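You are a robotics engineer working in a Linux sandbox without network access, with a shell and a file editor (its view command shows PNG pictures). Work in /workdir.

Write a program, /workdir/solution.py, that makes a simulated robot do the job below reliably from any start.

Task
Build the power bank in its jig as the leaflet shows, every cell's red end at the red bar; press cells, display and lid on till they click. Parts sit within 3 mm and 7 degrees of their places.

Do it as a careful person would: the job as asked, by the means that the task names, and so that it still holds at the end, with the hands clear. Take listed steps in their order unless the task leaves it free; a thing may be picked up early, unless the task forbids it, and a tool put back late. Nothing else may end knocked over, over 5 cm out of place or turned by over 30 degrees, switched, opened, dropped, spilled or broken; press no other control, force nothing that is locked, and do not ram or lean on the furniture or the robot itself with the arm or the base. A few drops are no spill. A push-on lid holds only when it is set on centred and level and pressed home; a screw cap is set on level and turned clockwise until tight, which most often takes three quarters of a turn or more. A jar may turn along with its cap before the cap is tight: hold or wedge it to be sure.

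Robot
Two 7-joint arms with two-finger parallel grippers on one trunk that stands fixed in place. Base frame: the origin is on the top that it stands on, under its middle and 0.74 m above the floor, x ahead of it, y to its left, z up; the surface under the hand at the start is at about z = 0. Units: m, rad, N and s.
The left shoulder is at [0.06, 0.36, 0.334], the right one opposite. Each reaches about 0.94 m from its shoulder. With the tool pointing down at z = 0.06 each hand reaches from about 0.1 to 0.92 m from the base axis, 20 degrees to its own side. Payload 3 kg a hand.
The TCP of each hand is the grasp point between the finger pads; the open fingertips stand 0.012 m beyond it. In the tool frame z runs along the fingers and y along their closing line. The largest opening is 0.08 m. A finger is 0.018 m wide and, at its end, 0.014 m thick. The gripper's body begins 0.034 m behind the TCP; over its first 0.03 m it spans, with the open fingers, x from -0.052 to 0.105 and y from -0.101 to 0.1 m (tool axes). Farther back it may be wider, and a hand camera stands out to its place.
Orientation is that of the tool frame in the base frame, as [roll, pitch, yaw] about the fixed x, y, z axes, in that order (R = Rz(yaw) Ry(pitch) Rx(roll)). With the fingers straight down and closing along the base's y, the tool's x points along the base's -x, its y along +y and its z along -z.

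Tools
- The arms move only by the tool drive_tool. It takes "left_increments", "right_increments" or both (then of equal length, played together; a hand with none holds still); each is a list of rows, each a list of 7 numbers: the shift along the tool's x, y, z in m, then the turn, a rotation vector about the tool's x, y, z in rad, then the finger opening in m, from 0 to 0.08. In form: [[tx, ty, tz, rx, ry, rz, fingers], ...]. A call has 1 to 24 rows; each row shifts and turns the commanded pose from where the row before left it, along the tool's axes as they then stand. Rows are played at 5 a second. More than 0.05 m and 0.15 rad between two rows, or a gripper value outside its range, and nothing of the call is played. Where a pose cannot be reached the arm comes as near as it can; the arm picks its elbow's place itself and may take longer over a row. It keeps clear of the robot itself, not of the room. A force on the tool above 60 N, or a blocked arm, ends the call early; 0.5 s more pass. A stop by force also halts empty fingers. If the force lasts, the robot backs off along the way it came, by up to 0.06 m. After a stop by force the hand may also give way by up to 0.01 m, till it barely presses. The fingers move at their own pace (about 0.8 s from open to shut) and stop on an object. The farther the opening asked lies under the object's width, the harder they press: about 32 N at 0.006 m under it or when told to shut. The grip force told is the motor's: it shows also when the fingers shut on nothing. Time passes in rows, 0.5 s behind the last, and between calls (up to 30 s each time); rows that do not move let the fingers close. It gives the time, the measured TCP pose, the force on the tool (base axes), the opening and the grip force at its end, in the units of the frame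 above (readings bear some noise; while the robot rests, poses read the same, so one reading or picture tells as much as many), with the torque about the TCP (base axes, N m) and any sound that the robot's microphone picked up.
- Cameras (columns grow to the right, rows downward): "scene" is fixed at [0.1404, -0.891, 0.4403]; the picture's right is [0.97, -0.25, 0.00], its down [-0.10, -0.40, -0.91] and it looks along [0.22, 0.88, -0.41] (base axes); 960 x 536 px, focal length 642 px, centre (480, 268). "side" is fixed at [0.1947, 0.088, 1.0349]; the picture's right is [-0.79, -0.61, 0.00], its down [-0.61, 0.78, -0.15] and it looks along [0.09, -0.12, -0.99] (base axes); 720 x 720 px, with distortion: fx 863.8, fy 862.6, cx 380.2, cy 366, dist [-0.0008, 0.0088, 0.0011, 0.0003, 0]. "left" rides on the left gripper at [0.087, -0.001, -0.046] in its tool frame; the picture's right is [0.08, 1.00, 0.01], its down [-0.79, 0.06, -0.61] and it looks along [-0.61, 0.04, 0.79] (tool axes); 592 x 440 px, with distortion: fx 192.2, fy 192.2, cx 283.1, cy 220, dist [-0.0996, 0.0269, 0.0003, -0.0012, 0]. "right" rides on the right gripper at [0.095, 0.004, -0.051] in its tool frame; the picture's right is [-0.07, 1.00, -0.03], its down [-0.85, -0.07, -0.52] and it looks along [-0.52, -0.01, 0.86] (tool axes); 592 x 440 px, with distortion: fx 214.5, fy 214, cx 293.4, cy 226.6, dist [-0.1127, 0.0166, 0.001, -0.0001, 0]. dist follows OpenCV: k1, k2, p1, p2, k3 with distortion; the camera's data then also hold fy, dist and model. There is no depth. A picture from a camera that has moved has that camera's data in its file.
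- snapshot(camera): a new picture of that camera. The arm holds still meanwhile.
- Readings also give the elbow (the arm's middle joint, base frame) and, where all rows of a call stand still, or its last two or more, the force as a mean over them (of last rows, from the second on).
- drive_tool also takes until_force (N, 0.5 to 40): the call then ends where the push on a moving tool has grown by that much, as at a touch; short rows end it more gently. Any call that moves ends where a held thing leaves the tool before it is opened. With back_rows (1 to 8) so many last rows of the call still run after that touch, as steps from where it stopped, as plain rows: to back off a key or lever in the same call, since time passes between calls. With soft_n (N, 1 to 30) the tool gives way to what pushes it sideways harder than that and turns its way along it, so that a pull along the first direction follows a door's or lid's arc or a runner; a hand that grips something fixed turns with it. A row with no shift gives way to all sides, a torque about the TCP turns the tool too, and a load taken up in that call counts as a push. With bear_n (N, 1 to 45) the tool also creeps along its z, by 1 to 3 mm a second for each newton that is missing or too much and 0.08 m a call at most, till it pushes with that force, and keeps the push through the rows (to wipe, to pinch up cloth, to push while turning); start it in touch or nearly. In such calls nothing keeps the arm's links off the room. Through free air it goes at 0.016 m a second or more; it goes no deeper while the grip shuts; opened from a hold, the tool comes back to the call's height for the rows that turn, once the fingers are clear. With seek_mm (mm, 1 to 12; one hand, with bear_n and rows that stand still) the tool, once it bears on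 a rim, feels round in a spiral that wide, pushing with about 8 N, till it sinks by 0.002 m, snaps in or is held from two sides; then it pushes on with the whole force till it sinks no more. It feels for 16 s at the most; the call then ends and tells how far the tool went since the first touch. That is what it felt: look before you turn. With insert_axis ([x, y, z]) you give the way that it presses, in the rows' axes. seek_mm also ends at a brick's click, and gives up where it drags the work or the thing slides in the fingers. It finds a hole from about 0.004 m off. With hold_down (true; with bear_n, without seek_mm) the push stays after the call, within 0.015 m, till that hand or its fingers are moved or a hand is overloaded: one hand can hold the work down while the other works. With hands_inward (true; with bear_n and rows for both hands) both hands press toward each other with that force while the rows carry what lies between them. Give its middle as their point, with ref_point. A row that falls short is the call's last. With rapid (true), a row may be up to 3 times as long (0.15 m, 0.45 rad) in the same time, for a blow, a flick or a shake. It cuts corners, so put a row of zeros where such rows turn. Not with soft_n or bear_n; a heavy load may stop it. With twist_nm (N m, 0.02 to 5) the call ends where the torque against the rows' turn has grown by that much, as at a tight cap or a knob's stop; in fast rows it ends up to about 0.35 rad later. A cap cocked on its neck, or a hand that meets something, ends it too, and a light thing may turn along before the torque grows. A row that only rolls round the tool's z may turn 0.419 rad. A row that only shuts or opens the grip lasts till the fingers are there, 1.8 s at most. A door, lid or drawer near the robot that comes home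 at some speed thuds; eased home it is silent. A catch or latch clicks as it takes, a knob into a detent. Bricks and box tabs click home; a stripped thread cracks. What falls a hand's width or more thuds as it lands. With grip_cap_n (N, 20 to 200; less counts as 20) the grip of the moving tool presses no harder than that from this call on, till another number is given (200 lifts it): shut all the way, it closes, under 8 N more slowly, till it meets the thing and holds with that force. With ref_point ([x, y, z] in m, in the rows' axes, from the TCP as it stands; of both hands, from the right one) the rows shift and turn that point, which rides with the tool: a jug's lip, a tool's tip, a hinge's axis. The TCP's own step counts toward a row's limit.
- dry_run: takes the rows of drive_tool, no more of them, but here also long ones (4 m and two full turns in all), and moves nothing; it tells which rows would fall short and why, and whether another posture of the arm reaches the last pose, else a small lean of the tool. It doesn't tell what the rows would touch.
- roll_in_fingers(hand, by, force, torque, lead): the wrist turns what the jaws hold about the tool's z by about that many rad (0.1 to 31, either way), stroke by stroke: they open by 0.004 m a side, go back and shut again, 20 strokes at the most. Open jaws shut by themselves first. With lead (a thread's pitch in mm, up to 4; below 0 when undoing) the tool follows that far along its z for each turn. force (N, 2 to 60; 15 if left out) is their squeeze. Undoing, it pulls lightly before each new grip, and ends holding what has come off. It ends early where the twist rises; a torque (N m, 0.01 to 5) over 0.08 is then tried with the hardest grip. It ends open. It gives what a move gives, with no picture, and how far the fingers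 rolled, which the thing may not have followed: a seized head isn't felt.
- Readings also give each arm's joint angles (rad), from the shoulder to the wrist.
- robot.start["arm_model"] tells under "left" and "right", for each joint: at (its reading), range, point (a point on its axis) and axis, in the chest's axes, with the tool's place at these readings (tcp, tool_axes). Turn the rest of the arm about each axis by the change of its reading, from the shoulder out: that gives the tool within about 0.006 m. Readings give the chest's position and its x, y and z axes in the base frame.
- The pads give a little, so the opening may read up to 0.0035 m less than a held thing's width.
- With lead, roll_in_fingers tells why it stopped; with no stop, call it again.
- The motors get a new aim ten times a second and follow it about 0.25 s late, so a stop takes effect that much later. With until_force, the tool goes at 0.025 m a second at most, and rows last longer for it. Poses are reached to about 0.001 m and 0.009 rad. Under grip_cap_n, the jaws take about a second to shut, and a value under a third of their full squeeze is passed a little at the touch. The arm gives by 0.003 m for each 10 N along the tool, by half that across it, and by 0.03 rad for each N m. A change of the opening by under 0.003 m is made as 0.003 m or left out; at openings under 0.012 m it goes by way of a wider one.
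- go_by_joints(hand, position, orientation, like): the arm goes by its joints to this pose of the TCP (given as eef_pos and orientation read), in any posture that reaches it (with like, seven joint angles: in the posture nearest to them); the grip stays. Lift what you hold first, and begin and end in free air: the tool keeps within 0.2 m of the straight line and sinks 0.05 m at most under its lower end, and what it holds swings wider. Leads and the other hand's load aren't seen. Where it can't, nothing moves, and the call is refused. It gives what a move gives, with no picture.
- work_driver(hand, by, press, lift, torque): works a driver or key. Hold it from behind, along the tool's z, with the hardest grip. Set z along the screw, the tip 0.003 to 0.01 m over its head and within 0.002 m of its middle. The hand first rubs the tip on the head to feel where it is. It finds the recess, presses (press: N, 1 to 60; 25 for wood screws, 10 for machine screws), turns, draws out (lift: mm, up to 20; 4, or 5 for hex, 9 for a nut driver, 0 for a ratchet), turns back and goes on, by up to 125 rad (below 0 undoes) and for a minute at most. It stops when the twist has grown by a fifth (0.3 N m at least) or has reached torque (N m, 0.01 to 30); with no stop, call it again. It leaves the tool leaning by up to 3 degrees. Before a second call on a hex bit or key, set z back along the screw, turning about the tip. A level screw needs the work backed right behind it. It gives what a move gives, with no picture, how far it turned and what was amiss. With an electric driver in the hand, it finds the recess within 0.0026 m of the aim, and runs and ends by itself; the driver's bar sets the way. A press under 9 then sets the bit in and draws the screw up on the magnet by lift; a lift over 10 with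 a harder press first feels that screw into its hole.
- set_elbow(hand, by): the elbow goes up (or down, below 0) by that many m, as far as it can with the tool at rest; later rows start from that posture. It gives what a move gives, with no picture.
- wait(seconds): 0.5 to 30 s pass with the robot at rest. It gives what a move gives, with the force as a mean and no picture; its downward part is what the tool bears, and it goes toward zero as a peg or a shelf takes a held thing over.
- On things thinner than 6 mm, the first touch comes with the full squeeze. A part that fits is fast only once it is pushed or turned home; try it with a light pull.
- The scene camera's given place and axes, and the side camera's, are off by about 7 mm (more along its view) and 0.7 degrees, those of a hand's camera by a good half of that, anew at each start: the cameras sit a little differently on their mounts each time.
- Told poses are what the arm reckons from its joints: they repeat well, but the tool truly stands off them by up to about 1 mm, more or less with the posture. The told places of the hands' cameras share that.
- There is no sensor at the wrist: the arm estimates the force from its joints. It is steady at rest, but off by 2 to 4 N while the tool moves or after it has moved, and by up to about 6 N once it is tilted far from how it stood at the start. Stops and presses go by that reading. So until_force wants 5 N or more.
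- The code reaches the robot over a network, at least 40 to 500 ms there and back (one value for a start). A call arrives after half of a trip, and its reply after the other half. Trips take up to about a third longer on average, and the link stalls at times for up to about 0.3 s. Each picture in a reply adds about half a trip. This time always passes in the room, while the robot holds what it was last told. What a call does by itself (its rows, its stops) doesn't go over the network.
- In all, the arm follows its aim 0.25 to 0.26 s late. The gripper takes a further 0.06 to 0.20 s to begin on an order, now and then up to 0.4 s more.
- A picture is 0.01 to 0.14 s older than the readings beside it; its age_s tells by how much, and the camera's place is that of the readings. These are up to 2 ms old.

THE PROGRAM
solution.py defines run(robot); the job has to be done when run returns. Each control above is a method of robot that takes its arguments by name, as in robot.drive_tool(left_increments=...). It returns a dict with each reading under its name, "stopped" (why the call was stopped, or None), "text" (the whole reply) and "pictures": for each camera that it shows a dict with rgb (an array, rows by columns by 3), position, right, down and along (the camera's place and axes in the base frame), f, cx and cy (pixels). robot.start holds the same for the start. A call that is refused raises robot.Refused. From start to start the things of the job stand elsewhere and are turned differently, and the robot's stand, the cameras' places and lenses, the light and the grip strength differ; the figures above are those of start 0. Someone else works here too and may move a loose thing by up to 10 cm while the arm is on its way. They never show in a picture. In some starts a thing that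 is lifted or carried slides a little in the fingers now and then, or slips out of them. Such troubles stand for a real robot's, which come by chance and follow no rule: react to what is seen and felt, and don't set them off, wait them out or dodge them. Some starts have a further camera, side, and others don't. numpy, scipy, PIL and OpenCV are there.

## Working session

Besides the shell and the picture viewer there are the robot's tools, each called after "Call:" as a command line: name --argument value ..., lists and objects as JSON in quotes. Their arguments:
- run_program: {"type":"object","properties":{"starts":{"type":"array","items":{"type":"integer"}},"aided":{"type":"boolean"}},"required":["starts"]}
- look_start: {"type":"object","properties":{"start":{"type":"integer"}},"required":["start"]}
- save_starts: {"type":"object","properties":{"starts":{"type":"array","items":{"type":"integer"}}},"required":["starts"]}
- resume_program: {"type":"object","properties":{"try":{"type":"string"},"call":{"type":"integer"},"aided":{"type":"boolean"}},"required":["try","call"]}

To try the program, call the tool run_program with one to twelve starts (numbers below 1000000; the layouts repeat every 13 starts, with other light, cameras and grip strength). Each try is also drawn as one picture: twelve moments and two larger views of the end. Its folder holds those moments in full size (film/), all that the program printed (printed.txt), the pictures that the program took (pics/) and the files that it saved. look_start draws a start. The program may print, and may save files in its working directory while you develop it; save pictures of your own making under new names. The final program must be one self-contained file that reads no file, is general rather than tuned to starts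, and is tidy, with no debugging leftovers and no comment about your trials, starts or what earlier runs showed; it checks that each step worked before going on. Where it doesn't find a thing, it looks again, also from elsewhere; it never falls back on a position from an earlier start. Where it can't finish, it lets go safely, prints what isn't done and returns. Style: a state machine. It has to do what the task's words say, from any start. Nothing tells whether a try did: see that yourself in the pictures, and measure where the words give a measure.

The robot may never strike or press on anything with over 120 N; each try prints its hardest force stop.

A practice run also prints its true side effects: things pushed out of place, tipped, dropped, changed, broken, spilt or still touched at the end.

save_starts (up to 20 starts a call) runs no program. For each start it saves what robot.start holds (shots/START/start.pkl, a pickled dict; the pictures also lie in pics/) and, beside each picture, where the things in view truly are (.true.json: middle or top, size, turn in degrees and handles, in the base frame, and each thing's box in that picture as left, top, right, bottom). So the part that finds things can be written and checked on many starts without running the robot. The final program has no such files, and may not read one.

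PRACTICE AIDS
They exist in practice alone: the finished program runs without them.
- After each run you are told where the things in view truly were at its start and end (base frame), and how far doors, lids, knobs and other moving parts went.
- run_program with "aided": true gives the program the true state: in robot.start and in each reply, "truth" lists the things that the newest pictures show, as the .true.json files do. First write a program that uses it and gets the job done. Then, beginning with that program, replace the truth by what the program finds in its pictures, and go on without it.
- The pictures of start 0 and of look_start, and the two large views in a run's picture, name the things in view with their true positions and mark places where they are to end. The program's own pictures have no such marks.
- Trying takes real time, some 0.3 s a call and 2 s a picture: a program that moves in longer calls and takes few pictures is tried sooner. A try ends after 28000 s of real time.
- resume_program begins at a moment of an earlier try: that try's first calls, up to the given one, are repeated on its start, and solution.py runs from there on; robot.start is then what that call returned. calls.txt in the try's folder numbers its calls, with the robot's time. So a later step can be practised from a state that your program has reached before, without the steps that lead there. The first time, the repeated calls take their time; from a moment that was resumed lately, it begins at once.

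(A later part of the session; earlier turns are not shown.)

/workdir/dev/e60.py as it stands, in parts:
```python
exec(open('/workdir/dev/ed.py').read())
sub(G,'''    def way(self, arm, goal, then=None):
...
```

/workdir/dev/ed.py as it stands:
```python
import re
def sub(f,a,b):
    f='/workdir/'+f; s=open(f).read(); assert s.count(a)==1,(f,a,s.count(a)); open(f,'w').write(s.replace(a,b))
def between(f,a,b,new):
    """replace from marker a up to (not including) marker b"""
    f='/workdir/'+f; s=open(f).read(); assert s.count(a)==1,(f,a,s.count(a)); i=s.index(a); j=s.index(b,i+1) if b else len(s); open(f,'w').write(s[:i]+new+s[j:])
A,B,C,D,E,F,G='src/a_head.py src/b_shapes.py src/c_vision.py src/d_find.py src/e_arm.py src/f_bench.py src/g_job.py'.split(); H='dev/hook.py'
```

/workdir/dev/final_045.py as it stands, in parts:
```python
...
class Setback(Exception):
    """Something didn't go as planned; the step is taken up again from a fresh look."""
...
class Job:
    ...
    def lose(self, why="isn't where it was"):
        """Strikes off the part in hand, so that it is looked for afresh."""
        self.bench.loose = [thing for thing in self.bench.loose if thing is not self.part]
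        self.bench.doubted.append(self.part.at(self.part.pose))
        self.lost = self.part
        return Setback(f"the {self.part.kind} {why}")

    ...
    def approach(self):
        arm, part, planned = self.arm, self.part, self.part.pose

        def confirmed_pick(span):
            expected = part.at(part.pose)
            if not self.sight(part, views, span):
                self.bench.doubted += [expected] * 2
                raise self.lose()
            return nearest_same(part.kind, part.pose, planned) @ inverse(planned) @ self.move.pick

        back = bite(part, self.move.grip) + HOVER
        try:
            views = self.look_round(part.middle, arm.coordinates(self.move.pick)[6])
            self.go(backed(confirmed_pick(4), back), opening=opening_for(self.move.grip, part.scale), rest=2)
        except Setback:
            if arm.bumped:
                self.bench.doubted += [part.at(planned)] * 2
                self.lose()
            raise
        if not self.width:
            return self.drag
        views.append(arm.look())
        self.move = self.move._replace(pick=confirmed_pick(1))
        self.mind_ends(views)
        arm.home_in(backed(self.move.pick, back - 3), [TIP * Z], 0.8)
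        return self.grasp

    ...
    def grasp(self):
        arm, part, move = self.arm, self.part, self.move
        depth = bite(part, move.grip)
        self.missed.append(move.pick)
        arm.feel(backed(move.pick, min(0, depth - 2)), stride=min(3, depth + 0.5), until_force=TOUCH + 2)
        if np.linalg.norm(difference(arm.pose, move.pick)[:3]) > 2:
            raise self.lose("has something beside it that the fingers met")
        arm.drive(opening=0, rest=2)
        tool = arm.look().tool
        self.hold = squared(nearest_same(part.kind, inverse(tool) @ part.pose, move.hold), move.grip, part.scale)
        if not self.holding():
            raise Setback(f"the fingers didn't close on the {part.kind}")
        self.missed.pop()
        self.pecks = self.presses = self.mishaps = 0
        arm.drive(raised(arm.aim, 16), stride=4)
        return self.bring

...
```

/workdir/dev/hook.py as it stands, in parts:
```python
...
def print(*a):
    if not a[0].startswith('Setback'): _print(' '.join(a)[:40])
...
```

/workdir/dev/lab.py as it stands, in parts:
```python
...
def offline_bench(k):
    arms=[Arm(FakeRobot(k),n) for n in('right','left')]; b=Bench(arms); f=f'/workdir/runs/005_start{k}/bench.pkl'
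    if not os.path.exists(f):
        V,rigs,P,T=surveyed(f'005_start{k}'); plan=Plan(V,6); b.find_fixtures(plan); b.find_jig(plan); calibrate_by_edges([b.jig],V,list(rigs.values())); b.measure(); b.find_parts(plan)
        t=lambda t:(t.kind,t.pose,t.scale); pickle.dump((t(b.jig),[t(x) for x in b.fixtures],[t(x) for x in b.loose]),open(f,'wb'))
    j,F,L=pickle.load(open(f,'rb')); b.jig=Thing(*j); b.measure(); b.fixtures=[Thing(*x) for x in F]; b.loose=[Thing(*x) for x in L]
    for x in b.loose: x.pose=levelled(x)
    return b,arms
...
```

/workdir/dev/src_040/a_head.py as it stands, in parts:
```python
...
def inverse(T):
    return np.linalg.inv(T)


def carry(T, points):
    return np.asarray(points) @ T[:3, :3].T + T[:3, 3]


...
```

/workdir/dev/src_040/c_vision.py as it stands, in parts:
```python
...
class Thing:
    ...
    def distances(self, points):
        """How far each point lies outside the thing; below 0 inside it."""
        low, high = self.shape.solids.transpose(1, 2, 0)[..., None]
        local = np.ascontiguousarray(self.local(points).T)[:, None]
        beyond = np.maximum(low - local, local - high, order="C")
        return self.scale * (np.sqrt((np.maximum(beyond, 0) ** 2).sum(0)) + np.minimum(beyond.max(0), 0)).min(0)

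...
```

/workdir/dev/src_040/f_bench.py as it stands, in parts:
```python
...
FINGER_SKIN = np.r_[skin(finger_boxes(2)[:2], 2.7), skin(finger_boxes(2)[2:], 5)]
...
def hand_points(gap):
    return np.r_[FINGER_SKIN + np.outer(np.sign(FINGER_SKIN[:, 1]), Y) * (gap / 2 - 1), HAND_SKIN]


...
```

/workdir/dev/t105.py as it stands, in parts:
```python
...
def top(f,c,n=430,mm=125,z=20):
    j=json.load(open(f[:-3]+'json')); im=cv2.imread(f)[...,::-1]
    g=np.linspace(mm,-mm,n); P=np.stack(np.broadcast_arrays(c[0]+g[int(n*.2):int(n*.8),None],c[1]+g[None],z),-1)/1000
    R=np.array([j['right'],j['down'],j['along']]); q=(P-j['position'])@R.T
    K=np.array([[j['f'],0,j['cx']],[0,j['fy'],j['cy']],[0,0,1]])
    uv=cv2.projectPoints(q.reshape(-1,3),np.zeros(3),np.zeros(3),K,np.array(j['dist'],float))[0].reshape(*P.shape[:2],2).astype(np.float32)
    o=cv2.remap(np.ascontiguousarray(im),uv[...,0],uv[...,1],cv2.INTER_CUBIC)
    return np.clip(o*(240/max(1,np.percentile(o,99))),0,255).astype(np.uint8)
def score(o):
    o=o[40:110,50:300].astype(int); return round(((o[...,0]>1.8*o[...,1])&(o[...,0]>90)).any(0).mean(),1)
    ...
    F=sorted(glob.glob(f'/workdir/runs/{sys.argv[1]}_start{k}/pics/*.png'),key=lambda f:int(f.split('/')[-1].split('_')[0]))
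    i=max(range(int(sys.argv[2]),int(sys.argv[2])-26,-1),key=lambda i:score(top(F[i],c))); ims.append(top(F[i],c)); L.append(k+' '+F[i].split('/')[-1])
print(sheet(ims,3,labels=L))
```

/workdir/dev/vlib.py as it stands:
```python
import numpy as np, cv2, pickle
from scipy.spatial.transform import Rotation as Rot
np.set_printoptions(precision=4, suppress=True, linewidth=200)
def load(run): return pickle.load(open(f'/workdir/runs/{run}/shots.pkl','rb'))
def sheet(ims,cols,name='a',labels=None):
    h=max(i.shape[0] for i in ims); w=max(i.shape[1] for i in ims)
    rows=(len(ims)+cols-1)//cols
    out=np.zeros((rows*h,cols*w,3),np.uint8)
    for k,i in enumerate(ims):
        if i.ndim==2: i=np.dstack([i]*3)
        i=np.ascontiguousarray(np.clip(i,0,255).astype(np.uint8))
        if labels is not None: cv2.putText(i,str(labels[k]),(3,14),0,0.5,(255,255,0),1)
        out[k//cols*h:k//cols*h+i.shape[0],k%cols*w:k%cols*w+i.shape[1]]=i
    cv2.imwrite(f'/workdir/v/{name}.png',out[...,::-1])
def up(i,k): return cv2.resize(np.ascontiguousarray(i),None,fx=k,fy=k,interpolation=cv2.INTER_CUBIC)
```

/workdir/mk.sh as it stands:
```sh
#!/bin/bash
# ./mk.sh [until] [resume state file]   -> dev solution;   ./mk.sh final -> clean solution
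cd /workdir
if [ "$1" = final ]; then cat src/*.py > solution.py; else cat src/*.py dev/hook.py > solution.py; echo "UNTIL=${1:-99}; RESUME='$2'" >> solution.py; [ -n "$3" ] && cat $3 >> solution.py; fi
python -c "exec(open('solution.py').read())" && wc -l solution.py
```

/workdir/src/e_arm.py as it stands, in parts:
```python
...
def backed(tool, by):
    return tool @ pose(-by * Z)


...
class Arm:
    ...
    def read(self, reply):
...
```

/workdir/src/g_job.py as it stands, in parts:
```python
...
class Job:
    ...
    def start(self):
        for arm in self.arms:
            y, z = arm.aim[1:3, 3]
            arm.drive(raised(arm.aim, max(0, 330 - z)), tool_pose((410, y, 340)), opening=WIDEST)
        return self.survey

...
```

Call:
run_program --starts '[170,175,179,180,181,182,183]'

```text
start 170: the program ran to its end; ended at 1406 s after 1203 calls; force stops 0; side effects: none; picture: runs/045_start170/film.png
truly, at the start (base frame, m): power bank shell middle [0.413, -0.166, 0.006], turned -88.0 degrees; red contact bar middle [0.466, 0.049, 0.007], turned -87.0 degrees; black contact bar middle [0.425, 0.046, 0.007], turned -86.0 degrees; power bank board middle [0.381, -0.331, 0.011], turned -86.0 degrees; port plate middle [0.248, -0.352, 0.009], turned 4.0 degrees; cell strap middle [0.31, -0.382, 0.007], turned -86.0 degrees; lamp reflector middle [0.078, -0.225, 0.0], turned 49.0 degrees; power button middle [0.229, -0.523, 0.002], turned -3.0 degrees; round cell middle [0.255, 0.192, 0.004], turned 142.0 degrees; round cell middle [0.352, 0.042, 0.008], turned -86.0 degrees; round cell middle [0.481, -0.023, 0.008], turned -13.0 degrees; round cell middle [0.144, -0.067, 0.004], turned 138.0 degrees; round cell middle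 [0.249, 0.036, 0.008], turned -86.0 degrees; round cell middle [0.236, -0.043, 0.008], turned 105.0 degrees; charge display middle [0.228, -0.224, 0.0], turned -178.0 degrees; power bank lid middle [0.491, -0.47, 0.015], turned -6.0 degrees
truly, at the end (base frame, m): power bank shell middle [0.297, -0.172, 0.015], turned -87.0 degrees; red contact bar middle [0.331, -0.145, 0.014], turned -86.0 degrees; black contact bar middle [0.26, -0.149, 0.014], turned -87.0 degrees; power bank board middle [0.301, -0.242, 0.017], turned -87.0 degrees; port plate middle [0.302, -0.266, 0.016], turned -87.0 degrees; cell strap middle [0.296, -0.146, 0.025], turned 94.0 degrees; lamp reflector middle [0.319, -0.252, 0.019], turned 50.0 degrees; power button middle [0.284, -0.231, 0.024], turned 74.0 degrees; round cell middle [0.299, -0.204, 0.014], turned -87.0 degrees; round cell middle [0.292, -0.089, 0.014], turned -86.0 degrees; round cell middle [0.296, -0.158, 0.014], turned -87.0 degrees; round cell middle [0.295, -0.135, 0.014], turned -86.0 degrees; round cell middle [0.293, -0.112, 0.014], turned -86.0 degrees; round cell middle [0.297, -0.181, 0.014], turned -87.0 degrees; charge display middle [0.309, -0.23, 0.019], turned 94.0 degrees; power bank lid middle [0.297, -0.172, 0.03], turned -87.0 degrees
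Setback: the reflector has something beside it that the fingers met

start 175: the program ran to its end; ended at 1095 s after 874 calls; force stops 0; side effects: none; picture: runs/045_start175/film.png
truly, at the start (base frame, m): power bank shell middle [0.446, -0.065, 0.002], turned -98.0 degrees; red contact bar middle [0.462, 0.194, 0.003], turned -102.0 degrees; black contact bar middle [0.421, 0.203, 0.003], turned -102.0 degrees; power bank board middle [0.354, -0.207, 0.007], turned -97.0 degrees; port plate middle [0.217, -0.204, 0.005], turned -7.0 degrees; cell strap middle [0.273, -0.245, 0.003], turned -97.0 degrees; lamp reflector middle [0.31, -0.155, 0.004], turned 81.0 degrees; power button middle [0.158, -0.399, -0.003], turned -121.0 degrees; round cell middle [0.315, 0.28, 0.004], turned -10.0 degrees; round cell middle [0.349, 0.218, 0.004], turned -102.0 degrees; round cell middle [0.393, 0.047, 0.0], turned -28.0 degrees; round cell middle [0.287, 0.324, 0.003], turned 20.0 degrees; round cell middle [0.172, 0.245, 0.002], turned 84.0 degrees; round cell middle [0.192, 0.121, 0.0], turned 126.0 degrees; charge display middle [0.13, -0.055, -0.005], turned 85.0 degrees; power bank lid middle [0.375, -0.397, 0.011], turned 71.0 degrees
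truly, at the end (base frame, m): power bank shell middle [0.3, -0.036, 0.011], turned -97.0 degrees; red contact bar middle [0.338, -0.016, 0.01], turned -97.0 degrees; black contact bar middle [0.267, -0.006, 0.01], turned -97.0 degrees; power bank board middle [0.291, -0.105, 0.013], turned -99.0 degrees; port plate middle [0.289, -0.13, 0.011], turned -97.0 degrees; cell strap middle [0.303, -0.01, 0.021], turned -96.0 degrees; lamp reflector middle [0.306, -0.119, 0.015], turned 72.0 degrees; power button middle [0.276, -0.091, 0.02], turned 24.0 degrees; round cell middle [0.301, -0.022, 0.01], turned 83.0 degrees; round cell middle [0.307, 0.024, 0.01], turned -97.0 degrees; round cell middle [0.31, 0.047, 0.01], turned -97.0 degrees; round cell middle [0.296, -0.068, 0.01], turned -97.0 degrees; round cell middle [0.298, -0.045, 0.01], turned -97.0 degrees; round cell middle [0.304, 0.001, 0.01], turned 83.0 degrees; charge display middle [0.301, -0.095, 0.015], turned -99.0 degrees; power bank lid middle [0.3, -0.036, 0.026], turned -97.0 degrees
Setback: the left hand has no clear way
Setback: the right arm was stopped: stopped in row 8 (right hand): the held thing left the tool; the commanded pose is now the measured one

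start 179: the program ran to its end; ended at 1159 s after 879 calls; force stops 0; side effects: none; picture: runs/045_start179/film.png
truly, at the start (base frame, m): power bank shell middle [0.381, -0.033, 0.004], turned -98.0 degrees; red contact bar middle [0.409, 0.242, 0.005], turned -85.0 degrees; black contact bar middle [0.367, 0.239, 0.005], turned -85.0 degrees; power bank board middle [0.309, -0.19, 0.009], turned -95.0 degrees; port plate middle [0.172, -0.191, 0.007], turned -5.0 degrees; cell strap middle [0.229, -0.225, 0.005], turned -93.0 degrees; lamp reflector middle [0.12, -0.1, -0.002], turned -158.0 degrees; power button middle [0.114, -0.175, -0.001], turned 12.0 degrees; round cell middle [0.289, 0.288, 0.006], turned -85.0 degrees; round cell middle [0.294, 0.234, 0.006], turned -85.0 degrees; round cell middle [0.298, 0.179, 0.006], turned -85.0 degrees; round cell middle [0.238, 0.343, 0.002], turned 123.0 degrees; round cell middle [0.076, 0.2, 0.002], turned -133.0 degrees; round cell middle [0.18, 0.078, 0.002], turned 176.0 degrees; charge display middle [0.486, -0.3, -0.002], turned -82.0 degrees; power bank lid middle [0.3, -0.365, 0.01], turned -25.0 degrees
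truly, at the end (base frame, m): power bank shell middle [0.258, -0.01, 0.013], turned -95.0 degrees; red contact bar middle [0.296, 0.012, 0.012], turned -95.0 degrees; black contact bar middle [0.225, 0.019, 0.012], turned -95.0 degrees; power bank board middle [0.252, -0.08, 0.015], turned -95.0 degrees; port plate middle [0.25, -0.104, 0.014], turned -95.0 degrees; cell strap middle [0.261, 0.017, 0.023], turned -95.0 degrees; lamp reflector middle [0.268, -0.092, 0.017], turned -43.0 degrees; power button middle [0.236, -0.067, 0.022], turned 143.0 degrees; round cell middle [0.26, 0.004, 0.012], turned -96.0 degrees; round cell middle [0.262, 0.028, 0.012], turned -95.0 degrees; round cell middle [0.264, 0.051, 0.012], turned -95.0 degrees; round cell middle [0.255, -0.042, 0.012], turned 86.0 degrees; round cell middle [0.257, -0.019, 0.012], turned -95.0 degrees; round cell middle [0.266, 0.074, 0.012], turned 85.0 degrees; charge display middle [0.261, -0.069, 0.017], turned -95.0 degrees; power bank lid middle [0.258, -0.01, 0.03], turned -95.0 degrees

start 180: the program ran to its end; ended at 1201 s after 770 calls; force stops 0; side effects: none; picture: runs/045_start180/film.png
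truly, at the start (base frame, m): power bank shell middle [0.397, 0.016, 0.005], turned -94.0 degrees; red contact bar middle [0.463, 0.221, 0.006], turned -88.0 degrees; black contact bar middle [0.424, 0.22, 0.006], turned -88.0 degrees; power bank board middle [0.371, -0.157, 0.01], turned -88.0 degrees; port plate middle [0.244, -0.174, 0.008], turned 2.0 degrees; cell strap middle [0.302, -0.204, 0.006], turned -88.0 degrees; lamp reflector middle [0.163, 0.02, -0.001], turned 74.0 degrees; power button middle [0.323, -0.316, 0.001], turned -66.0 degrees; round cell middle [0.449, 0.36, 0.003], turned -162.0 degrees; round cell middle [0.355, 0.219, 0.007], turned -88.0 degrees; round cell middle [0.356, 0.168, 0.007], turned -88.0 degrees; round cell middle [0.29, 0.291, 0.007], turned 5.0 degrees; round cell middle [0.112, 0.11, 0.003], turned -16.0 degrees; round cell middle [0.258, 0.165, 0.007], turned -88.0 degrees; charge display middle [0.363, -0.353, -0.001], turned -120.0 degrees; power bank lid middle [0.453, -0.199, 0.019], turned -88.0 degrees
truly, at the end (base frame, m): power bank shell middle [0.293, 0.006, 0.013], turned -88.0 degrees; red contact bar middle [0.326, 0.03, 0.012], turned -88.0 degrees; black contact bar middle [0.259, 0.028, 0.012], turned -88.0 degrees; power bank board middle [0.295, -0.06, 0.016], turned -89.0 degrees; port plate middle [0.296, -0.083, 0.014], turned -88.0 degrees; cell strap middle [0.292, 0.03, 0.023], turned -88.0 degrees; lamp reflector middle [0.312, -0.07, 0.017], turned 106.0 degrees; power button middle [0.279, -0.049, 0.022], turned 23.0 degrees; round cell middle [0.292, 0.041, 0.013], turned -88.0 degrees; round cell middle [0.292, 0.063, 0.013], turned -89.0 degrees; round cell middle [0.291,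 0.084, 0.013], turned -88.0 degrees; round cell middle [0.293, -0.003, 0.013], turned -88.0 degrees; round cell middle [0.294, -0.025, 0.013], turned -87.0 degrees; round cell middle [0.293, 0.019, 0.013], turned -88.0 degrees; charge display middle [0.303, -0.049, 0.017], turned -88.0 degrees; power bank lid middle [0.293, 0.006, 0.028], turned -88.0 degrees
Setback: the reflector isn't where it was

start 181: the program ran to its end; ended at 906 s after 746 calls; force stops 0; side effects: none; picture: runs/045_start181/film.png
truly, at the start (base frame, m): power bank shell middle [0.424, -0.042, 0.009], turned -93.0 degrees; red contact bar middle [0.398, 0.198, 0.01], turned -81.0 degrees; black contact bar middle [0.359, 0.192, 0.01], turned -81.0 degrees; power bank board middle [0.391, -0.264, 0.014], turned -82.0 degrees; port plate middle [0.267, -0.294, 0.012], turned 8.0 degrees; cell strap middle [0.328, -0.317, 0.01], turned -82.0 degrees; lamp reflector middle [0.353, -0.44, 0.003], turned 93.0 degrees; power button middle [0.171, -0.243, 0.005], turned -107.0 degrees; round cell middle [0.284, 0.233, 0.011], turned -81.0 degrees; round cell middle [0.291, 0.182, 0.011], turned -81.0 degrees; round cell middle [0.234, 0.121, 0.011], turned 91.0 degrees; round cell middle [0.187, 0.218, 0.011], turned -81.0 degrees; round cell middle [0.098, 0.114, 0.007], turned -132.0 degrees; round cell middle [0.18, -0.154, 0.007], turned 156.0 degrees; charge display middle [0.335, -0.242, 0.007], turned 34.0 degrees; power bank lid middle [0.521, -0.371, 0.015], turned 7.0 degrees
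truly, at the end (base frame, m): power bank shell middle [0.3, -0.081, 0.017], turned -84.0 degrees; red contact bar middle [0.331, -0.055, 0.016], turned -84.0 degrees; black contact bar middle [0.265, -0.062, 0.016], turned -84.0 degrees; power bank board middle [0.307, -0.146, 0.019], turned -84.0 degrees; port plate middle [0.31, -0.169, 0.018], turned -84.0 degrees; cell strap middle [0.298, -0.058, 0.027], turned -84.0 degrees; lamp reflector middle [0.324, -0.155, 0.021], turned 139.0 degrees; power button middle [0.29, -0.137, 0.026], turned -36.0 degrees; round cell middle [0.294, -0.025, 0.017], turned -84.0 degrees; round cell middle [0.292, -0.004, 0.017], turned -84.0 degrees; round cell middle [0.303, -0.111, 0.017], turned -84.0 degrees; round cell middle [0.299, -0.068, 0.016], turned -84.0 degrees; round cell middle [0.301, -0.09, 0.017], turned -84.0 degrees; round cell middle [0.297, -0.047, 0.016], turned -84.0 degrees; charge display middle [0.313, -0.135, 0.021], turned 95.0 degrees; power bank lid middle [0.3, -0.081, 0.032], turned -84.0 degrees

start 182: the program ran to its end; ended at 928 s after 810 calls; force stops 0; side effects: none; picture: runs/045_start182/film.png
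truly, at the start (base frame, m): power bank shell middle [0.453, -0.061, 0.011], turned -91.0 degrees; red contact bar middle [0.451, 0.163, 0.012], turned -84.0 degrees; black contact bar middle [0.412, 0.158, 0.012], turned -84.0 degrees; power bank board middle [0.391, -0.222, 0.016], turned -84.0 degrees; port plate middle [0.264, -0.249, 0.014], turned 6.0 degrees; cell strap middle [0.325, -0.274, 0.012], turned -84.0 degrees; lamp reflector middle [0.248, -0.212, 0.009], turned 105.0 degrees; power button middle [0.35, -0.374, 0.007], turned 166.0 degrees; round cell middle [0.392, 0.309, 0.009], turned -90.0 degrees; round cell middle [0.343, 0.151, 0.013], turned -84.0 degrees; round cell middle [0.402, 0.039, 0.009], turned 116.0 degrees; round cell middle [0.232, 0.288, 0.009], turned 134.0 degrees; round cell middle [0.245, 0.14, 0.013], turned -84.0 degrees; round cell middle [0.209, 0.057, 0.013], turned 17.0 degrees; charge display middle [0.344, -0.456, 0.005], turned 12.0 degrees; power bank lid middle [0.282, -0.073, 0.022], turned -166.0 degrees
truly, at the end (base frame, m): power bank shell middle [0.299, -0.066, 0.019], turned -84.0 degrees; red contact bar middle [0.33, -0.039, 0.018], turned -83.0 degrees; black contact bar middle [0.262, -0.046, 0.018], turned -84.0 degrees; power bank board middle [0.306, -0.132, 0.022], turned -84.0 degrees; port plate middle [0.309, -0.155, 0.02], turned -84.0 degrees; cell strap middle [0.295, -0.043, 0.029], turned -84.0 degrees; lamp reflector middle [0.323, -0.141, 0.023], turned -107.0 degrees; power button middle [0.289, -0.123, 0.028], turned -171.0 degrees; round cell middle [0.292, -0.009, 0.019], turned -84.0 degrees; round cell middle [0.29, 0.013, 0.019], turned -84.0 degrees; round cell middle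 [0.3, -0.075, 0.019], turned -83.0 degrees; round cell middle [0.302, -0.096, 0.019], turned -84.0 degrees; round cell middle [0.297, -0.053, 0.019], turned -83.0 degrees; round cell middle [0.295, -0.031, 0.019], turned -84.0 degrees; charge display middle [0.313, -0.12, 0.023], turned 97.0 degrees; power bank lid middle [0.299, -0.066, 0.034], turned -84.0 degrees
Setback: the left hand has no clear way

start 183: the program ran to its end; ended at 1456 s after 1313 calls; force stops 0; side effects: none; picture: runs/045_start183/film.png
truly, at the start (base frame, m): power bank shell middle [0.413, -0.166, 0.006], turned -88.0 degrees; red contact bar middle [0.466, 0.049, 0.007], turned -87.0 degrees; black contact bar middle [0.425, 0.046, 0.007], turned -86.0 degrees; power bank board middle [0.381, -0.331, 0.011], turned -86.0 degrees; port plate middle [0.248, -0.352, 0.009], turned 4.0 degrees; cell strap middle [0.31, -0.382, 0.007], turned -86.0 degrees; lamp reflector middle [0.078, -0.225, 0.0], turned 49.0 degrees; power button middle [0.229, -0.523, 0.002], turned -3.0 degrees; round cell middle [0.255, 0.192, 0.004], turned 142.0 degrees; round cell middle [0.352, 0.042, 0.008], turned -86.0 degrees; round cell middle [0.481, -0.023, 0.008], turned -13.0 degrees; round cell middle [0.144, -0.067, 0.004], turned 138.0 degrees; round cell middle [0.249, 0.036, 0.008], turned -86.0 degrees; round cell middle [0.236, -0.043, 0.008], turned 105.0 degrees; charge display middle [0.228, -0.224, 0.0], turned -178.0 degrees; power bank lid middle [0.491, -0.47, 0.015], turned -6.0 degrees
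truly, at the end (base frame, m): power bank shell middle [0.297, -0.173, 0.015], turned -86.0 degrees; red contact bar middle [0.331, -0.145, 0.014], turned -86.0 degrees; black contact bar middle [0.26, -0.15, 0.014], turned -86.0 degrees; power bank board middle [0.302, -0.241, 0.017], turned -86.0 degrees; port plate middle [0.304, -0.266, 0.016], turned -86.0 degrees; cell strap middle [0.296, -0.147, 0.025], turned 93.0 degrees; lamp reflector middle [0.32, -0.251, 0.019], turned 50.0 degrees; power button middle [0.285, -0.231, 0.024], turned 72.0 degrees; round cell middle [0.299, -0.205, 0.014], turned -87.0 degrees; round cell middle [0.292, -0.09, 0.014], turned -86.0 degrees; round cell middle [0.296, -0.159, 0.014], turned -87.0 degrees; round cell middle [0.295, -0.136, 0.014], turned -87.0 degrees; round cell middle [0.293, -0.113, 0.014], turned -86.0 degrees; round cell middle [0.298, -0.182, 0.014], turned -86.0 degrees; charge display middle [0.31, -0.229, 0.019], turned 94.0 degrees; power bank lid middle [0.297, -0.173, 0.03], turned -86.0 degrees
Setback: the right arm was stopped: stopped in row 8 (right hand): the held thing left the tool; the commanded pose is now the measured one
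Setback: the shell sits askew
Setback: the left arm was stopped: stopped in row 4 (left hand): the held thing left the tool; the commanded pose is now the measured one
Setback: the reflector has something beside it that the fingers met
Setback: the reflector is the other way up
Setback: the reflector isn't where it was
```

```bash
cd /workdir; cd dev; python - <<'EOF'
s=open('t105.py').read()
s=s.replace("key=lambda i:score(top(F[i],c)))","key=lambda i:score(top(F[i],c))*(np.hypot(*(1000*np.array(json.load(open(F[i][:-3]+'json'))['position'][:2])-c))<125 and json.load(open(F[i][:-3]+'json'))['position'][2]>.125))")
open('t105.py','w').write(s)
EOF
python t105.py 045 -8 170:297,-172 175:300,-36 179:258,-10 180:293,6 181:300,-81 182:299,-66 183:297,-173
python - <<'EOF'
import glob,json,numpy as np
for r,a in(('170',-48),('183',-75)):
  F=sorted(glob.glob(f'/workdir/runs/045_start{r}/pics/*.json'),key=lambda f:int(f.split('/')[-1].split('_')[0])); F=[f for f in F if '/000_' not in f]
  L=[l for l in open(f'/workdir/runs/045_start{r}/calls.txt') if 'snapshot' in l]
  print(r,len(F),' '.join(f"{l.split()[0]}={f.split('/')[-1].split('.')[0].replace('_right','r').replace('_left','l')}{tuple(int(1000*x) for x in json.load(open(f))['position'])}".replace(' ','') for f,l in list(zip(F,L))[a:-14]))
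EOF
```

```text
None
170 179 639=686l(371,-195,138) 642=689l(232,-205,140) 706=753l(170,-191,139) 710=758l(70,-174,139) 715=763l(74,-122,38) 726=774r(154,-225,192) 729=777r(112,-126,192) 732=780r(115,-139,192) 735=783r(162,-187,193) 738=786r(263,-49,152) 741=790r(252,-37,152) 744=793r(84,-175,222) 747=796r(213,-109,223) 1019=1074l(147,-233,190) 1022=1077l(72,-167,140) 1043=1098l(87,-124,38) 1047=1102l(87,-127,30) 1051=1106l(325,-153,66) 1058=1113l(377,-220,139) 1061=1116l(237,-204,139) 1067=1123r(275,-471,138) 1070=1126r(181,-574,139) 1073=1129r(182,-486,106) 1077=1133r(178,-482,94) 1082=1138r(232,-271,137) 1092=1148r(329,-260,139) 1095=1151r(251,-143,139) 1098=1154r(343,-355,219) 1101=1157r(343,-194,219) 1104=1160r(344,-35,219) 1107=1163r(194,-4,219) 1110=1166r(174,-114,219) 1113=1169r(273,-235,219) 1116=1172r(273,-365,219)
183 204 579=629l(225,-168,139) 582=632l(365,-160,139) 586=636l(302,-25,138) 590=640l(202,-43,139) 594=645l(259,-122,82) 598=649l(259,-123,67) 603=654l(287,-98,105) 623=675l(226,-181,139) 626=678l(366,-172,139) 630=682l(233,103,189) 633=685l(298,206,139) 636=688l(337,130,49) 640=692l(334,133,35) 644=696l(289,-120,104) 661=714l(226,-193,139) 664=717l(367,-183,139) 671=724r(380,-378,140) 674=727r(240,-387,140) 677=730r(305,-337,110) 682=735r(304,-332,101) 687=741r(301,-196,138) 694=748r(226,-164,139) 697=751r(366,-155,139) 703=757l(224,-153,139) 707=761l(229,-294,139) 711=765l(142,-230,69) 715=770l(143,-231,59) 719=774l(298,-146,97) 737=792l(371,-196,138) 740=795l(232,-204,138) 805=861l(170,-191,139) 809=865l(71,-176,138) 814=870l(74,-126,36) 833=889r(153,-225,195) 836=892r(111,-127,195) 839=895r(114,-140,195) 842=898r(161,-187,194) 845=902r(264,-48,154) 848=905r(253,-35,224) 851=908r(85,-174,225) 854=911r(214,-107,225) 1004=1062r(162,-214,140) 1007=1065r(104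,-124,190) 1010=1068r(63,-239,117) 1072=1130r(158,-228,139) 1075=1134r(85,-143,140) 1080=1139r(174,-194,194) 1083=1142r(111,-130,194) 1086=1145r(114,-142,194) 1089=1148r(160,-189,194) 1092=1151r(262,-50,155) 1095=1154r(251,-37,225) 1098=1157r(83,-176,226) 1101=1160r(212,-109,226) 1197=1257l(188,-166,139) 1200=1260l(71,-167,139) 1205=1265l(85,-125,37) 1210=1270l(86,-130,29) 1214=1274l(325,-155,67) 1222=1282l(376,-220,139) 1225=1285l(237,-203,139)
```

View /workdir/v/a.png

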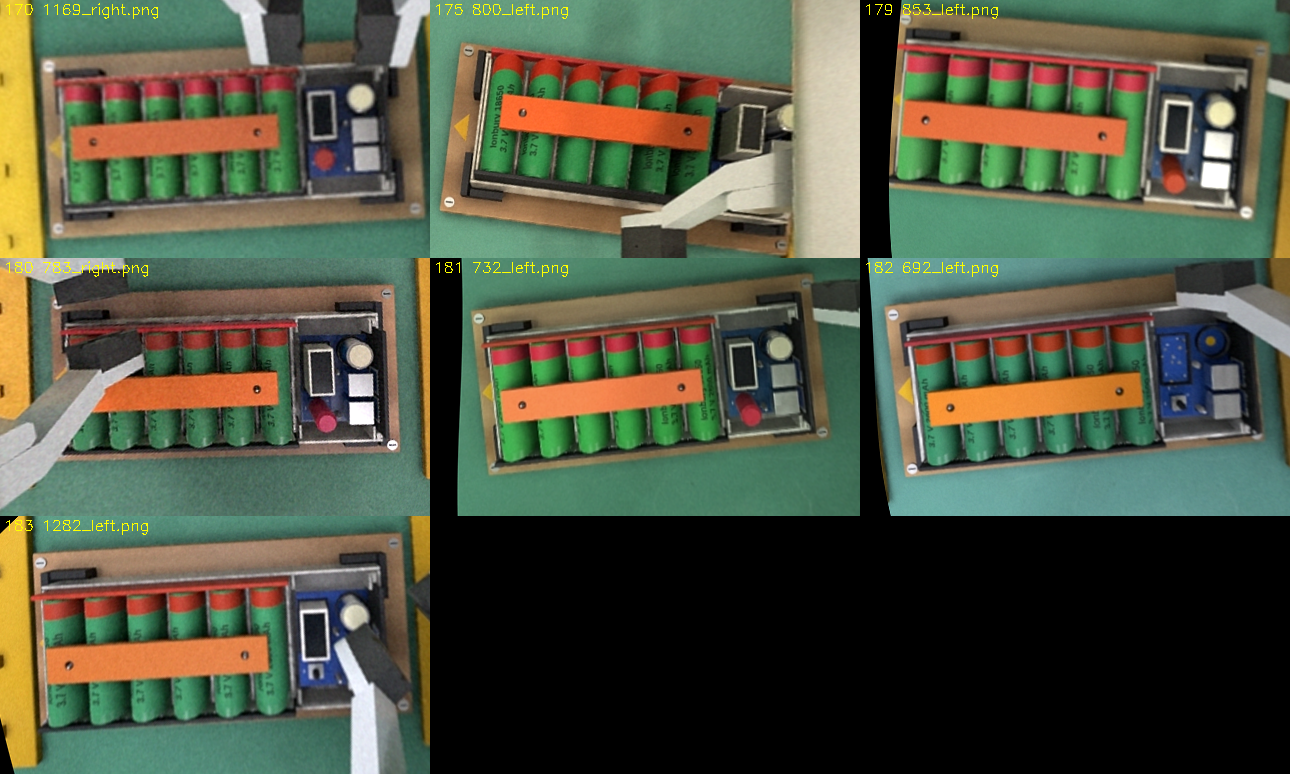

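```bash
cd /workdir; sed -n 715,726p runs/045_start170/calls.txt | tr '\n' ';'; echo; sed -n 814,833p runs/045_start183/calls.txt | tr '\n' ';'; echo; cd dev; python - <<'EOF'
exec(open('lab.py').read())
import json
b,arms=offline_bench(1)
R=pickle.load(open('/workdir/shots/1/start.pkl','rb'))
for run,n in (('045_start170',763),('045_start170',1098),('045_start170',1102),('045_start183',870),('045_start183',1265),('045_start183',1270)):
    d=f'/workdir/runs/{run}/pics/'
    def cam(f):
        j=json.load(open(f)); T=np.eye(4); T[:3,:3]=np.array([j['right'],j['down'],j['along']]).T; T[:3,3]=1000*np.array(j['position']); return T
    tool=cam(d+f'{n}_left.json')@inverse(arms[1].rig.camera)
    P=carry(tool,hand_points(22))
    print(run,n,tool[:3,3].round(),tool[:3,2].round(2),tool[:3,0].round(2),'lowest',(P[len(FINGER_SKIN):,2].min()-b.level).round(1),[(f.kind,round(f.distances(P).min())) for f in b.fixtures[:3]],'wrist',backed(tool,207)[:3,3].round())
EOF
```

```text
715 833.3 s snapshot;716 834.9 s drive_tool;717 836.3 s drive_tool;718 837.5 s drive_tool;719 838.9 s drive_tool;720 839.0 s dry_run;721 839.1 s dry_run;722 845.8 s drive_tool;723 847.3 s drive_tool;724 847.4 s dry_run;725 851.4 s drive_tool;726 851.5 s snapshot;
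814 1054.5 s snapshot;815 1056.2 s drive_tool;816 1057.5 s drive_tool;817 1059.0 s drive_tool;818 1059.3 s dry_run;819 1059.5 s dry_run;820 1065.0 s drive_tool;821 1066.0 s drive_tool;822 1066.9 s drive_tool;823 1068.1 s go_by_joints;824 1069.2 s go_by_joints;825 1070.4 s go_by_joints;826 1071.5 s go_by_joints;827 1072.7 s go_by_joints;828 1073.8 s go_by_joints;829 1075.0 s go_by_joints;830 1076.1 s go_by_joints;831 1076.4 s dry_run;832 1078.8 s drive_tool;833 1079.0 s snapshot;
045_start170 763 [  86. -223.   30.] [ 0.04 -0.39 -0.92] [-0.04  0.92 -0.39] lowest 19.2 [('trunk', 24), ('foot', 25), ('foot', 332)] wrist [  76. -143.  220.]
045_start170 1098 [  86. -226.   30.] [-0.   -0.39 -0.92] [ 0.07  0.92 -0.38] lowest 19.7 [('trunk', 21), ('foot', 25), ('foot', 331)] wrist [  87. -146.  221.]
045_start170 1102 [  85. -229.   21.] [-0.   -0.38 -0.92] [ 0.08  0.92 -0.38] lowest 11.2 [('trunk', 24), ('foot', 20), ('foot', 334)] wrist [  86. -149.  212.]
045_start183 870 [  78. -228.   26.] [-0.03 -0.37 -0.93] [-0.    0.93 -0.37] lowest 17.2 [('trunk', 30), ('foot', 21), ('foot', 340)] wrist [  85. -151.  218.]
045_start183 1265 [  75. -227.   27.] [-0.09 -0.36 -0.93] [ 0.12  0.92 -0.37] lowest 18.1 [('trunk', 23), ('foot', 23), ('foot', 333)] wrist [  93. -151.  219.]
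045_start183 1270 [  76. -231.   18.] [-0.08 -0.36 -0.93] [ 0.12  0.92 -0.37] lowest 10.3 [('trunk', 29), ('foot', 15), ('foot', 339)] wrist [  94. -157.  211.]
```

```bash
cd /workdir && cat > solution.py <<'EOF'
def run(robot):
    print(robot.start['text'][:700])
    robot.snapshot(camera='left'); robot.snapshot(camera='scene')
EOF
```

```text
(no output)
```

Call:
resume_program --try "045_start170" --call 718

```text
start 170: the program ran to its end; ended at 838 s after 2 calls; force stops 0; side effects: the hand isn't clear of pb lamp; picture: runs/046_start170/film.png
truly, at the start (base frame, m): power bank shell middle [0.413, -0.166, 0.006], turned -88.0 degrees; red contact bar middle [0.466, 0.049, 0.007], turned -87.0 degrees; black contact bar middle [0.425, 0.046, 0.007], turned -86.0 degrees; power bank board middle [0.381, -0.331, 0.011], turned -86.0 degrees; port plate middle [0.248, -0.352, 0.009], turned 4.0 degrees; cell strap middle [0.31, -0.382, 0.007], turned -86.0 degrees; lamp reflector middle [0.078, -0.225, 0.0], turned 49.0 degrees; power button middle [0.229, -0.523, 0.002], turned -3.0 degrees; round cell middle [0.255, 0.192, 0.004], turned 142.0 degrees; round cell middle [0.352, 0.042, 0.008], turned -86.0 degrees; round cell middle [0.481, -0.023, 0.008], turned -13.0 degrees; round cell middle [0.144, -0.067, 0.004], turned 138.0 degrees; round cell middle [0.249, 0.036, 0.008], turned -86.0 degrees; round cell middle [0.236, -0.043, 0.008], turned 105.0 degrees; charge display middle [0.228, -0.224, 0.0], turned -178.0 degrees; power bank lid middle [0.491, -0.47, 0.015], turned -6.0 degrees
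truly, at the end (base frame, m): power bank shell middle [0.297, -0.172, 0.015], turned -87.0 degrees; red contact bar middle [0.331, -0.146, 0.014], turned -87.0 degrees; black contact bar middle [0.26, -0.148, 0.014], turned -87.0 degrees; power bank board middle [0.3, -0.24, 0.017], turned -85.0 degrees; port plate middle [0.303, -0.265, 0.016], turned -87.0 degrees; cell strap middle [0.296, -0.146, 0.025], turned 93.0 degrees; lamp reflector middle [0.078, -0.225, 0.0], turned 49.0 degrees; power button middle [0.229, -0.523, 0.002], turned -3.0 degrees; round cell middle [0.299, -0.204, 0.014], turned -86.0 degrees; round cell middle [0.292, -0.089, 0.014], turned -86.0 degrees; round cell middle [0.296, -0.158, 0.014], turned -87.0 degrees; round cell middle [0.295, -0.135, 0.014], turned -87.0 degrees; round cell middle [0.293, -0.112, 0.014], turned -86.0 degrees; round cell middle [0.297, -0.181, 0.014], turned -87.0 degrees; charge display middle [0.308, -0.228, 0.019], turned 95.0 degrees; power bank lid middle [0.491, -0.47, 0.015], turned -6.0 degrees
clock: 837.5
left_eef_pos: [0.0779, -0.2231, 0.0166]
left_orientation: [3.14, 0.346, 1.567]
left_wrist_force: [-0.3, 1.3, 1.5]
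left_wrist_torque: [-0.06, -0.09, 0.09]
left_finger_gap: 0.019
left_gripper_force: 0.0
left_joint angles: [1.452, 0.661, -0.005, 2.21, -0.545, -0.086, 0.426]
left_elbow: [0.0908, 0.103, 0.5331]
right_eef_pos: [0.3692, -0.4597, 0.3796]
right_orientation: [-3.138, -0.002, -1.572]
right_wrist_force: [1.5, -1.3, 3.0]
right_wrist_torque: [-0.19, 0.44, 0.1]
right_finger_gap: 0.0228
right_gripper_force: 0.1
right_joint angles: [0.384, -0.894, -0.55, 2.599, -0.429, 1.374, -1.463]
right_elbow: [-0.1112, -0.4759, 0.587]
left joints allow a turn about the tool's z of: [0.175, 0
```

```bash
cd /workdir && cp dev/final_045.py solution.py; ls runs/046*/pics | sort -n | tail -4
```

```text
768_left.json
768_left.png
769_scene.json
769_scene.png
```

```bash
cd /workdir && cat > solution.py <<'EOF'
def run(robot):
    print(robot.start['stopped'], '|', robot.start['text'][650:1400])
EOF
```

```text
(no output)
```

Call:
resume_program --try "045_start170" --call 718

```text
start 170: the program ran to its end; ended at 838 s after 0 calls; force stops 0; side effects: the hand isn't clear of pb lamp; picture: runs/047_start170/film.png
truly, at the start (base frame, m): power bank shell middle [0.413, -0.166, 0.006], turned -88.0 degrees; red contact bar middle [0.466, 0.049, 0.007], turned -87.0 degrees; black contact bar middle [0.425, 0.046, 0.007], turned -86.0 degrees; power bank board middle [0.381, -0.331, 0.011], turned -86.0 degrees; port plate middle [0.248, -0.352, 0.009], turned 4.0 degrees; cell strap middle [0.31, -0.382, 0.007], turned -86.0 degrees; lamp reflector middle [0.078, -0.225, 0.0], turned 49.0 degrees; power button middle [0.229, -0.523, 0.002], turned -3.0 degrees; round cell middle [0.255, 0.192, 0.004], turned 142.0 degrees; round cell middle [0.352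, 0.042, 0.008], turned -86.0 degrees; round cell middle [0.481, -0.023, 0.008], turned -13.0 degrees; round cell middle [0.144, -0.067, 0.004], turned 138.0 degrees; round cell middle [0.249, 0.036, 0.008], turned -86.0 degrees; round cell middle [0.236, -0.043, 0.008], turned 105.0 degrees; charge display middle [0.228, -0.224, 0.0], turned -178.0 degrees; power bank lid middle [0.491, -0.47, 0.015], turned -6.0 degrees
truly, at the end (base frame, m): power bank shell middle [0.297, -0.172, 0.015], turned -87.0 degrees; red contact bar middle [0.331, -0.146, 0.014], turned -87.0 degrees; black contact bar middle [0.26, -0.148, 0.014], turned -87.0 degrees; power bank board middle [0.3, -0.24, 0.017], turned -85.0 degrees; port plate middle [0.303, -0.265, 0.016], turned -87.0 degrees; cell strap middle [0.296, -0.146, 0.025], turned 93.0 degrees; lamp reflector middle [0.078, -0.225, 0.0], turned 49.0 degrees; power button middle [0.229, -0.523, 0.002], turned -3.0 degrees; round cell middle [0.299, -0.204, 0.014], turned -86.0 degrees; round cell middle [0.292, -0.089, 0.014], turned -86.0 degrees; round cell middle [0.296, -0.158, 0.014], turned -87.0 degrees; round cell middle [0.295, -0.135, 0.014], turned -87.0 degrees; round cell middle [0.293, -0.112, 0.014], turned -86.0 degrees; round cell middle [0.297, -0.181, 0.014], turned -87.0 degrees; charge display middle [0.308, -0.228, 0.019], turned 95.0 degrees; power bank lid middle [0.491, -0.47, 0.015], turned -6.0 degrees
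None | ints allow a turn about the tool's z of: [0.175, 0.0]
chest position: [0.0001, -0.0001, 0.3339]
chest axes: [[1.0, 0.0, 0.0], [0.0, 1.0, 0.0], [0.0, 0.0, 1.0]]
```

```bash
cd /workdir && cp dev/final_045.py solution.py; python -c "
import pickle; s=pickle.load(open('shots/1/start.pkl','rb')); m=s['arm_model']['left']; print([j['range'] for j in (m['joints'] if 'joints' in m else [])] or m)"
```

```text
{'at': [0.62849, 0.63827, 0.09495, 1.32662, -0.06091, 1.17932, 0.72763], 'range': [[-2.86234, 2.86234], [-1.72788, 1.72788], [-2.86234, 2.86234], [0.10472, 3.03687], [-2.86234, 2.86234], [-0.57596, 3.12414], [-3.64774, 2.07694]], 'point': [[0.06, 0.36, 0.0], [0.06, 0.36, 0.0], [0.2123, 0.2493, 0.2538], [0.2611, 0.2042, 0.2049], [0.5528, -0.0492, 0.1346], [0.5528, -0.0492, 0.1346], [0.6185, -0.1078, 0.0276]], 'axis': [[0.0, 0.0, -1.0], [0.5879, 0.8089, 0.0], [-0.4819, 0.3503, -0.8031], [0.6469, 0.7605, -0.0565], [-0.69, 0.6152, 0.3813], [0.6654, 0.7465, -0.0002], [-0.0001, 0.0003, 1.0]], 'slides': [False, False, False, False, False, False, False], 'tcp': [0.6185, -0.1078, -0.0724], 'tool_axes': [[-1.0, 0.0005, -0.0001], [0.0005, 1.0, -0.0003], [0.0001, -0.0003, -1.0]]}
```

```bash
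cd /workdir && cat > /tmp/e4.py <<'EOF'
exec(open('/workdir/dev/ed.py').read())
sub(G,'''            raise self.lose("has something beside it that the fingers met")
''','''            if arm.bumped:
                raise self.lose("has something beside it that the fingers met")
            raise Setback(f"the {arm.name} arm doesn't get to its place")
''')
EOF
python /tmp/e4.py; ./mk.sh final && cp solution.py dev/final_048.py && diff dev/final_045.py solution.py
```

```text
2475 solution.py
2318c2318,2320
<             raise self.lose("has something beside it that the fingers met")
---
>             if arm.bumped:
>                 raise self.lose("has something beside it that the fingers met")
>             raise Setback(f"the {arm.name} arm doesn't get to its place")
```

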